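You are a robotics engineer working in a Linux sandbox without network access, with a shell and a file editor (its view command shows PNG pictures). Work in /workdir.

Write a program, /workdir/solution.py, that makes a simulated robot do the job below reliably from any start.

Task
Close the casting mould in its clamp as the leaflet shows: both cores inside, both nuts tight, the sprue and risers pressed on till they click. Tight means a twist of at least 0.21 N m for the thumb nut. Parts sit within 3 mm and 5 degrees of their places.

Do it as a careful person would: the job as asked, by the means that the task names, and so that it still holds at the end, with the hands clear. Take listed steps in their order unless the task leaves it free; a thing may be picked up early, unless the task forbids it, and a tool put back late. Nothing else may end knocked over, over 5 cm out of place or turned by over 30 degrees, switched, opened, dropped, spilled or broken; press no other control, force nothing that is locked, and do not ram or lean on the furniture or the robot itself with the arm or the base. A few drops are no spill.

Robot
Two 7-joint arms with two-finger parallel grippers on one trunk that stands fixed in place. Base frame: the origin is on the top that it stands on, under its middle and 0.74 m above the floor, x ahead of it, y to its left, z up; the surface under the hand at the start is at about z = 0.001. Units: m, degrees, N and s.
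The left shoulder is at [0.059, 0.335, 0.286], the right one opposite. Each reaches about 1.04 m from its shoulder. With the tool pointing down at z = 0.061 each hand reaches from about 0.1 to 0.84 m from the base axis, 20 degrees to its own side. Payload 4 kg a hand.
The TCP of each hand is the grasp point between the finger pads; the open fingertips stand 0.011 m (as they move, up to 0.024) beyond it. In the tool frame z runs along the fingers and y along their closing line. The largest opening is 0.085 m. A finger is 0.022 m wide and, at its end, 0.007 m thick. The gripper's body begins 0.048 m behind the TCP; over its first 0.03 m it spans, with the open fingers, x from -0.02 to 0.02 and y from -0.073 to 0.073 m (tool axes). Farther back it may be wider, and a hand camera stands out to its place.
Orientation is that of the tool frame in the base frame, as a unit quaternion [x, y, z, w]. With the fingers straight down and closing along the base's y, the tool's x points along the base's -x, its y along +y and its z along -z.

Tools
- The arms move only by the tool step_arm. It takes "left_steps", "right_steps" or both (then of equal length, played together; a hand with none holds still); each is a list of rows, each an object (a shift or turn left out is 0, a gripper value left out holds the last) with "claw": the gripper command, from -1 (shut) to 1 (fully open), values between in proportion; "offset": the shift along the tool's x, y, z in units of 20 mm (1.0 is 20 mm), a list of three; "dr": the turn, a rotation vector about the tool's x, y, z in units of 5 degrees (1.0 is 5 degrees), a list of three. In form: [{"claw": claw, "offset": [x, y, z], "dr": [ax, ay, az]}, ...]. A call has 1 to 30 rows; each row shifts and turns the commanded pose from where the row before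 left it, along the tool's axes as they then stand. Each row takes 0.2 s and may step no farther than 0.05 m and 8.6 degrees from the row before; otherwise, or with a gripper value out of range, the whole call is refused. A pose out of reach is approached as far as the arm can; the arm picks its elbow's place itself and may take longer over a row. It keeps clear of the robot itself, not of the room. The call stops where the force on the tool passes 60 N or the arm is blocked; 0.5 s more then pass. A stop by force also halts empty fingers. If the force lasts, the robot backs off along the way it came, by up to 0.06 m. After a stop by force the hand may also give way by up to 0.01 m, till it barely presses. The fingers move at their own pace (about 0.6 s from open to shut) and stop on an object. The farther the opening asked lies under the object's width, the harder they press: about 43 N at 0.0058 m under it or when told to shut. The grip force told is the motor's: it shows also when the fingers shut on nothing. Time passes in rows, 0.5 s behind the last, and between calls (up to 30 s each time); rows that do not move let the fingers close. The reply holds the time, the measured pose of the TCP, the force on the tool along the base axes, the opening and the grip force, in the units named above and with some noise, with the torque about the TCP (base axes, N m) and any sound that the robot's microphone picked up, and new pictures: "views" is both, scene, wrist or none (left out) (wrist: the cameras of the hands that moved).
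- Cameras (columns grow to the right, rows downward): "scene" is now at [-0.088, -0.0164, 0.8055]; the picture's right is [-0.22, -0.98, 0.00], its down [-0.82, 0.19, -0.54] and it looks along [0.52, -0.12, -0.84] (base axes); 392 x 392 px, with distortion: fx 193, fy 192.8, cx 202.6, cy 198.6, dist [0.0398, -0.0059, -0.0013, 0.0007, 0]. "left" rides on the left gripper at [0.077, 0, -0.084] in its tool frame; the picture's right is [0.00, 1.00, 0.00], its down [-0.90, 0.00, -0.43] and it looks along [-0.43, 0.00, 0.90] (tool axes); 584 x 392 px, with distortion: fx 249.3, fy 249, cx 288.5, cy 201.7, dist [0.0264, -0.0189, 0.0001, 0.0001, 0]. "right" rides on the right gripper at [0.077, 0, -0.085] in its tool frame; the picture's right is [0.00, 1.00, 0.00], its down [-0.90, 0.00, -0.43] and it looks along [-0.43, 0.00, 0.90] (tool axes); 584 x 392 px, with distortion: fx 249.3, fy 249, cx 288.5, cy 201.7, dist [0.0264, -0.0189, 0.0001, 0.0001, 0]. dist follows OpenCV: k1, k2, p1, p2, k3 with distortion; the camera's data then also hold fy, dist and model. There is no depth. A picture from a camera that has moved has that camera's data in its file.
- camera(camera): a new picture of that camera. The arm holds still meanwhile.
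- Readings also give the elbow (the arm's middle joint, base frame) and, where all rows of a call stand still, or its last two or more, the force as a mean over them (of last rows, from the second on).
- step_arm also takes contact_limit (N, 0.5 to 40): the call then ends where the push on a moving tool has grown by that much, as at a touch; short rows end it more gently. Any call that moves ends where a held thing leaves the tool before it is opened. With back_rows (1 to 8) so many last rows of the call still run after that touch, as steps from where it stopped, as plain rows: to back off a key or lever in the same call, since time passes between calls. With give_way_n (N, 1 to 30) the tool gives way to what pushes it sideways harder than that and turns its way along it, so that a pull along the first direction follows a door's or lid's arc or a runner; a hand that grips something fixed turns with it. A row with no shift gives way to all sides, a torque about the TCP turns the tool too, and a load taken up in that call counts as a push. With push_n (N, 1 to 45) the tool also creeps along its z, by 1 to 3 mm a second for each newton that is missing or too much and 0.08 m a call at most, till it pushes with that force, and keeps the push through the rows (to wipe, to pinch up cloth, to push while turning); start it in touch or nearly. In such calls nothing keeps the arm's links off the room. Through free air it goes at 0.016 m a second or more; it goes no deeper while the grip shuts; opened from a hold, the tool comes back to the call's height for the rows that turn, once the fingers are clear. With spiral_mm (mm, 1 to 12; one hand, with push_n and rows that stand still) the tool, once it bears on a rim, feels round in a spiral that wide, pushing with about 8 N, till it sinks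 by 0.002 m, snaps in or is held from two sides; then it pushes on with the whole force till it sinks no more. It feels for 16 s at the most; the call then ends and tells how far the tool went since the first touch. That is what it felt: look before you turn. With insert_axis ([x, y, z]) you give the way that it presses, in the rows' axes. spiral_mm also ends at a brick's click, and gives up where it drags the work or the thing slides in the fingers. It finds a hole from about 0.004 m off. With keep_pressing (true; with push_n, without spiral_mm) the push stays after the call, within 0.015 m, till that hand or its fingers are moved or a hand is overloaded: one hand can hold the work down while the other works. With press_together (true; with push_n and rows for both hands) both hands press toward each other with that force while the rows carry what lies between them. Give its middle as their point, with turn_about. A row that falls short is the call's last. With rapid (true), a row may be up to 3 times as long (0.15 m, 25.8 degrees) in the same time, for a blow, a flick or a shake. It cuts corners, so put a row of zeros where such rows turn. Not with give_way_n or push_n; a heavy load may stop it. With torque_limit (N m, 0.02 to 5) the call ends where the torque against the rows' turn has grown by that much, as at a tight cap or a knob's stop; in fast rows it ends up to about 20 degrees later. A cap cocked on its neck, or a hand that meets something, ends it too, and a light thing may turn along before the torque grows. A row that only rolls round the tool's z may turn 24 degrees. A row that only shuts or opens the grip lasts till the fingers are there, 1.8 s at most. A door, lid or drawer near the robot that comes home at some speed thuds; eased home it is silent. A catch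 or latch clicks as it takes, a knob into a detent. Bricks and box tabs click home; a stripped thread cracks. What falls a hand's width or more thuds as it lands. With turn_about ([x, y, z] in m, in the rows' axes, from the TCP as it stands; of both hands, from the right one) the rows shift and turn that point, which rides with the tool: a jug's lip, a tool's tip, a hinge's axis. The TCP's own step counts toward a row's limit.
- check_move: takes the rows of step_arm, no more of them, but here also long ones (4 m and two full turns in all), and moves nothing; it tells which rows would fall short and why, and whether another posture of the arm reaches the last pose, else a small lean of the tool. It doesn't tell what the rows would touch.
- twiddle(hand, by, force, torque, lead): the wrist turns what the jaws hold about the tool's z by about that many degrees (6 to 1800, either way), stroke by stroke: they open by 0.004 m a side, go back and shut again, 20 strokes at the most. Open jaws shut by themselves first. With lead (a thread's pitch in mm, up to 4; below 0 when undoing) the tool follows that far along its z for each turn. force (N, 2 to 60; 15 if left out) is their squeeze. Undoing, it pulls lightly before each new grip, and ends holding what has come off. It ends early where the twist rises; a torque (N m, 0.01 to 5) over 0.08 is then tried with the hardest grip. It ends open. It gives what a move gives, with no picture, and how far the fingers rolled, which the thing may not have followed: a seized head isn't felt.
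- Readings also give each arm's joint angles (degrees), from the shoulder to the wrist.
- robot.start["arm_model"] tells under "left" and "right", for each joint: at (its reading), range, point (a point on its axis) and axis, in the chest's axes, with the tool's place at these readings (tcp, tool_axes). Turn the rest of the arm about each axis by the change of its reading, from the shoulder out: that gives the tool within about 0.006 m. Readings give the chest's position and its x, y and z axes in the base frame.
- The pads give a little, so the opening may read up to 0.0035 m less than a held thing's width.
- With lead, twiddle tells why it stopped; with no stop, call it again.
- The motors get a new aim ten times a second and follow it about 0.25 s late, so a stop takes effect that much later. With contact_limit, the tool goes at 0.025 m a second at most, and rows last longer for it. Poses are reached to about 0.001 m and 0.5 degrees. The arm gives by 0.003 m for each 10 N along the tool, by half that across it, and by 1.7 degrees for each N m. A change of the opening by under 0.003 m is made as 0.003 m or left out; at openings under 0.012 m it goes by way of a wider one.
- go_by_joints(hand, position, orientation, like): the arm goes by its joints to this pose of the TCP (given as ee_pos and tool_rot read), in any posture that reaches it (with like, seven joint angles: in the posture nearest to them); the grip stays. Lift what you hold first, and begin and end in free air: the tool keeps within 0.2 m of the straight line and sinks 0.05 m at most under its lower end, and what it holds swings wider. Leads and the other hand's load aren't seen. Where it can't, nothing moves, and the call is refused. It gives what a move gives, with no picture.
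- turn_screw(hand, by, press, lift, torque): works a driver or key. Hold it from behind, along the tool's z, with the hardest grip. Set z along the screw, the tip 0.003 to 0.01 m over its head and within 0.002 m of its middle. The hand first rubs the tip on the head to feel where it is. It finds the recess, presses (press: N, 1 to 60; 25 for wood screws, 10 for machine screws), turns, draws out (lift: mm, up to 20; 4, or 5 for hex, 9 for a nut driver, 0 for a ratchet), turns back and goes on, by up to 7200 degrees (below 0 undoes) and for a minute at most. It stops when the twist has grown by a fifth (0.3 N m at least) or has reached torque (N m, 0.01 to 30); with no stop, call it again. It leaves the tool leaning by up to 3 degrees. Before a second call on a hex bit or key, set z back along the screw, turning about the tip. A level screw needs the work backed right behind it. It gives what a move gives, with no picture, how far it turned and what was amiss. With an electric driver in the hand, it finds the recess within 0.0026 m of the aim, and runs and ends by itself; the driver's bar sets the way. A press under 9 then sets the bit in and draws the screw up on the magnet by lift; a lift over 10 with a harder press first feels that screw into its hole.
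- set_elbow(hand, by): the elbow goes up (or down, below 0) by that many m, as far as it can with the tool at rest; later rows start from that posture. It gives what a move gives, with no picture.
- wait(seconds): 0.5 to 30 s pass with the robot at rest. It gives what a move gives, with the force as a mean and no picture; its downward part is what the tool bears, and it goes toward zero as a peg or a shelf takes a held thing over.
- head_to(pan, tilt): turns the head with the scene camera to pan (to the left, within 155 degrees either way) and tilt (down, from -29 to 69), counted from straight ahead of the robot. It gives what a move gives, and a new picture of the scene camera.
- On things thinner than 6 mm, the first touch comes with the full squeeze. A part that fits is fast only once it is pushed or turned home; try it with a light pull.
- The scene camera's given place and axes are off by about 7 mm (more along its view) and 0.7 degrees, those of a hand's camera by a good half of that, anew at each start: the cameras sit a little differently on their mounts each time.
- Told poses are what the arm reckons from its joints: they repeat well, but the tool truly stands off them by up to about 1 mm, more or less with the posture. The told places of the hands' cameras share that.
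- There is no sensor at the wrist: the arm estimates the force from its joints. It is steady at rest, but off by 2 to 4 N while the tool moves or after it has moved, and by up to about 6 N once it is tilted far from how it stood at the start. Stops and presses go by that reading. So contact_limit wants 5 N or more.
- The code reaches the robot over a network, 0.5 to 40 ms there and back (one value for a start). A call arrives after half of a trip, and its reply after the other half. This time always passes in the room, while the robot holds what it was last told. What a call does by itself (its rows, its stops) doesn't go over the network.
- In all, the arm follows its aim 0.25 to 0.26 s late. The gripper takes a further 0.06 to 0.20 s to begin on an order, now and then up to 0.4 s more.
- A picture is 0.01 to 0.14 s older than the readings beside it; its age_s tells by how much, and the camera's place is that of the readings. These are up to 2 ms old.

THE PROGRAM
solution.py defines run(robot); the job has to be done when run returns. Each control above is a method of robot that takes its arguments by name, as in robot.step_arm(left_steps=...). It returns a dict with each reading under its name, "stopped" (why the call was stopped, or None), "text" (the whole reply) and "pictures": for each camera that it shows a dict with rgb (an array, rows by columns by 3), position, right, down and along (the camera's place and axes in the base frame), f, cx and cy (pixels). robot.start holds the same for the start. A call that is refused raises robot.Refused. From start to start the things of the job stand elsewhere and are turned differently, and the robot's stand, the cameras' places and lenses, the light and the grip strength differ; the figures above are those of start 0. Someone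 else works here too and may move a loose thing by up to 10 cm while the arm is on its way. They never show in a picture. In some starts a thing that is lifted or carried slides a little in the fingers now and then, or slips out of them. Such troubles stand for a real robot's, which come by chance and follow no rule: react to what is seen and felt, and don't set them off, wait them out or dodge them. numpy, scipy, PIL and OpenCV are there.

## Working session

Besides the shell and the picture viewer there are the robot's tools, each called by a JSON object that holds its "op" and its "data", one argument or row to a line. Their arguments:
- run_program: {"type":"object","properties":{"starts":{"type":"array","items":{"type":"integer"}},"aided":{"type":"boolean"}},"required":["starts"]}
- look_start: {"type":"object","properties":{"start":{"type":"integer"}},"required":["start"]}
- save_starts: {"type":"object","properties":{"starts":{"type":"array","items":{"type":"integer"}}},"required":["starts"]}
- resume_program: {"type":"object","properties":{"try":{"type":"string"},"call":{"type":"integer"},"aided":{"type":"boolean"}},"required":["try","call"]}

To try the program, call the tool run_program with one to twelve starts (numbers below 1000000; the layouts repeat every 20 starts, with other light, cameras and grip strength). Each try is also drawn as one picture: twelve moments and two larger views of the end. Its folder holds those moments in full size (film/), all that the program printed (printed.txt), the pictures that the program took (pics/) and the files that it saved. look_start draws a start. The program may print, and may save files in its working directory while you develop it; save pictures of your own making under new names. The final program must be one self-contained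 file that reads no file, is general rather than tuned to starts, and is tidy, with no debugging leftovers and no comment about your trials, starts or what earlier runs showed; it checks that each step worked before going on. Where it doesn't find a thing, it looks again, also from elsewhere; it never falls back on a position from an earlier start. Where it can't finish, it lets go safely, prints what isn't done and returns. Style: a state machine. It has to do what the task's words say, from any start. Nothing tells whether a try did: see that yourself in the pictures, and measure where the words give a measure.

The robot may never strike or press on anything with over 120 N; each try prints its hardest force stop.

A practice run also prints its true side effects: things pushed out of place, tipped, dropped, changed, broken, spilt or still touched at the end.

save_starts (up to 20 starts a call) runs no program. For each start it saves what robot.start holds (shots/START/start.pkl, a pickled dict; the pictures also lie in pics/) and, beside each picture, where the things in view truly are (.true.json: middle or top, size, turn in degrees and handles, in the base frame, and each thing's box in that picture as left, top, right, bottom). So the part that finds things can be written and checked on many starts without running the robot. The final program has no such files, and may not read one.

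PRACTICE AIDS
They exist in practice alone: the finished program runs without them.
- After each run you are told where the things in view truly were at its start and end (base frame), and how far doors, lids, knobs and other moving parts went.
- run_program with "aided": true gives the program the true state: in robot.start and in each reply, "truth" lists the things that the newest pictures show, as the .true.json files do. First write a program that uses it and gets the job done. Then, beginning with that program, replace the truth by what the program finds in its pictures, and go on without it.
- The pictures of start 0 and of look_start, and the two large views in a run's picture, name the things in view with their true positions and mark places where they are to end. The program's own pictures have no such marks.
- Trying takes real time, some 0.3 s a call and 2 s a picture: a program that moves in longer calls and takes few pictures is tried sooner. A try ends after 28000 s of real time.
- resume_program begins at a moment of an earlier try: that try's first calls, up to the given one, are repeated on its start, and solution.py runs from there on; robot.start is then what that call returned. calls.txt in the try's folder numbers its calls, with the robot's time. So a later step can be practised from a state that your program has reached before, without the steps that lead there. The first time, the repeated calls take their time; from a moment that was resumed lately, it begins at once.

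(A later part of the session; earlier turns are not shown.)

View /workdir/a.png

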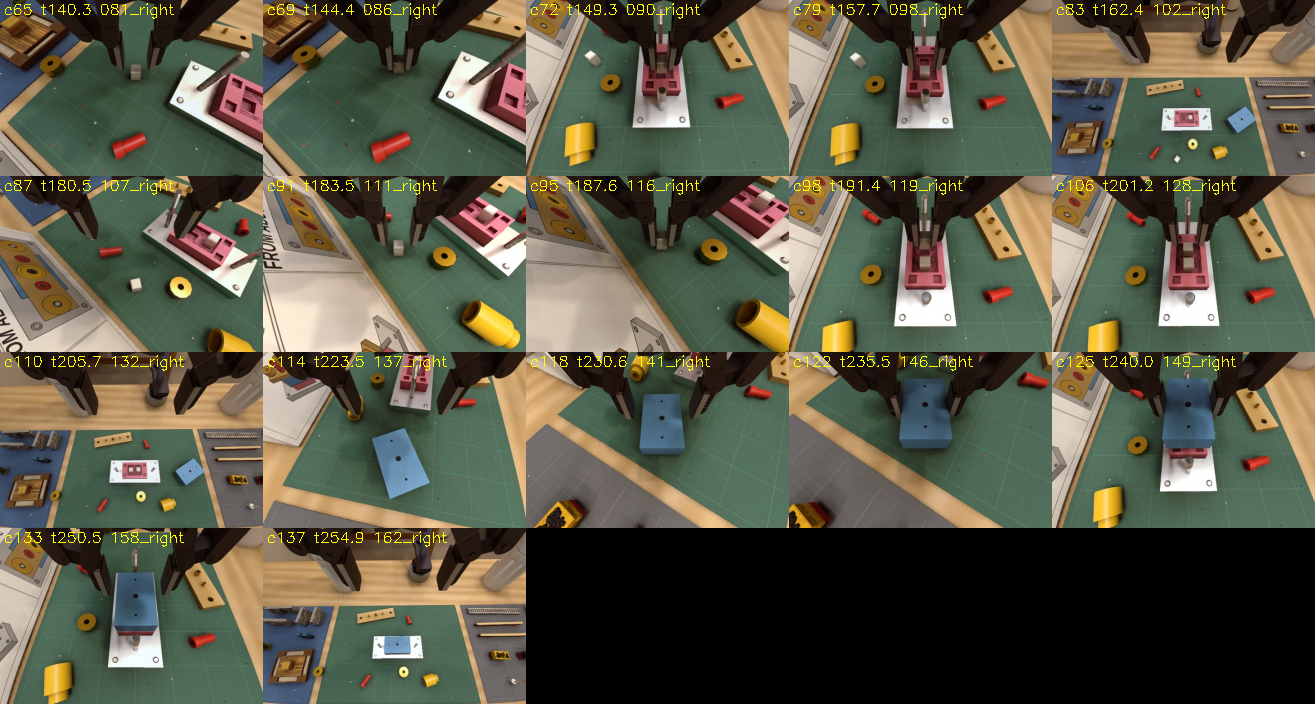

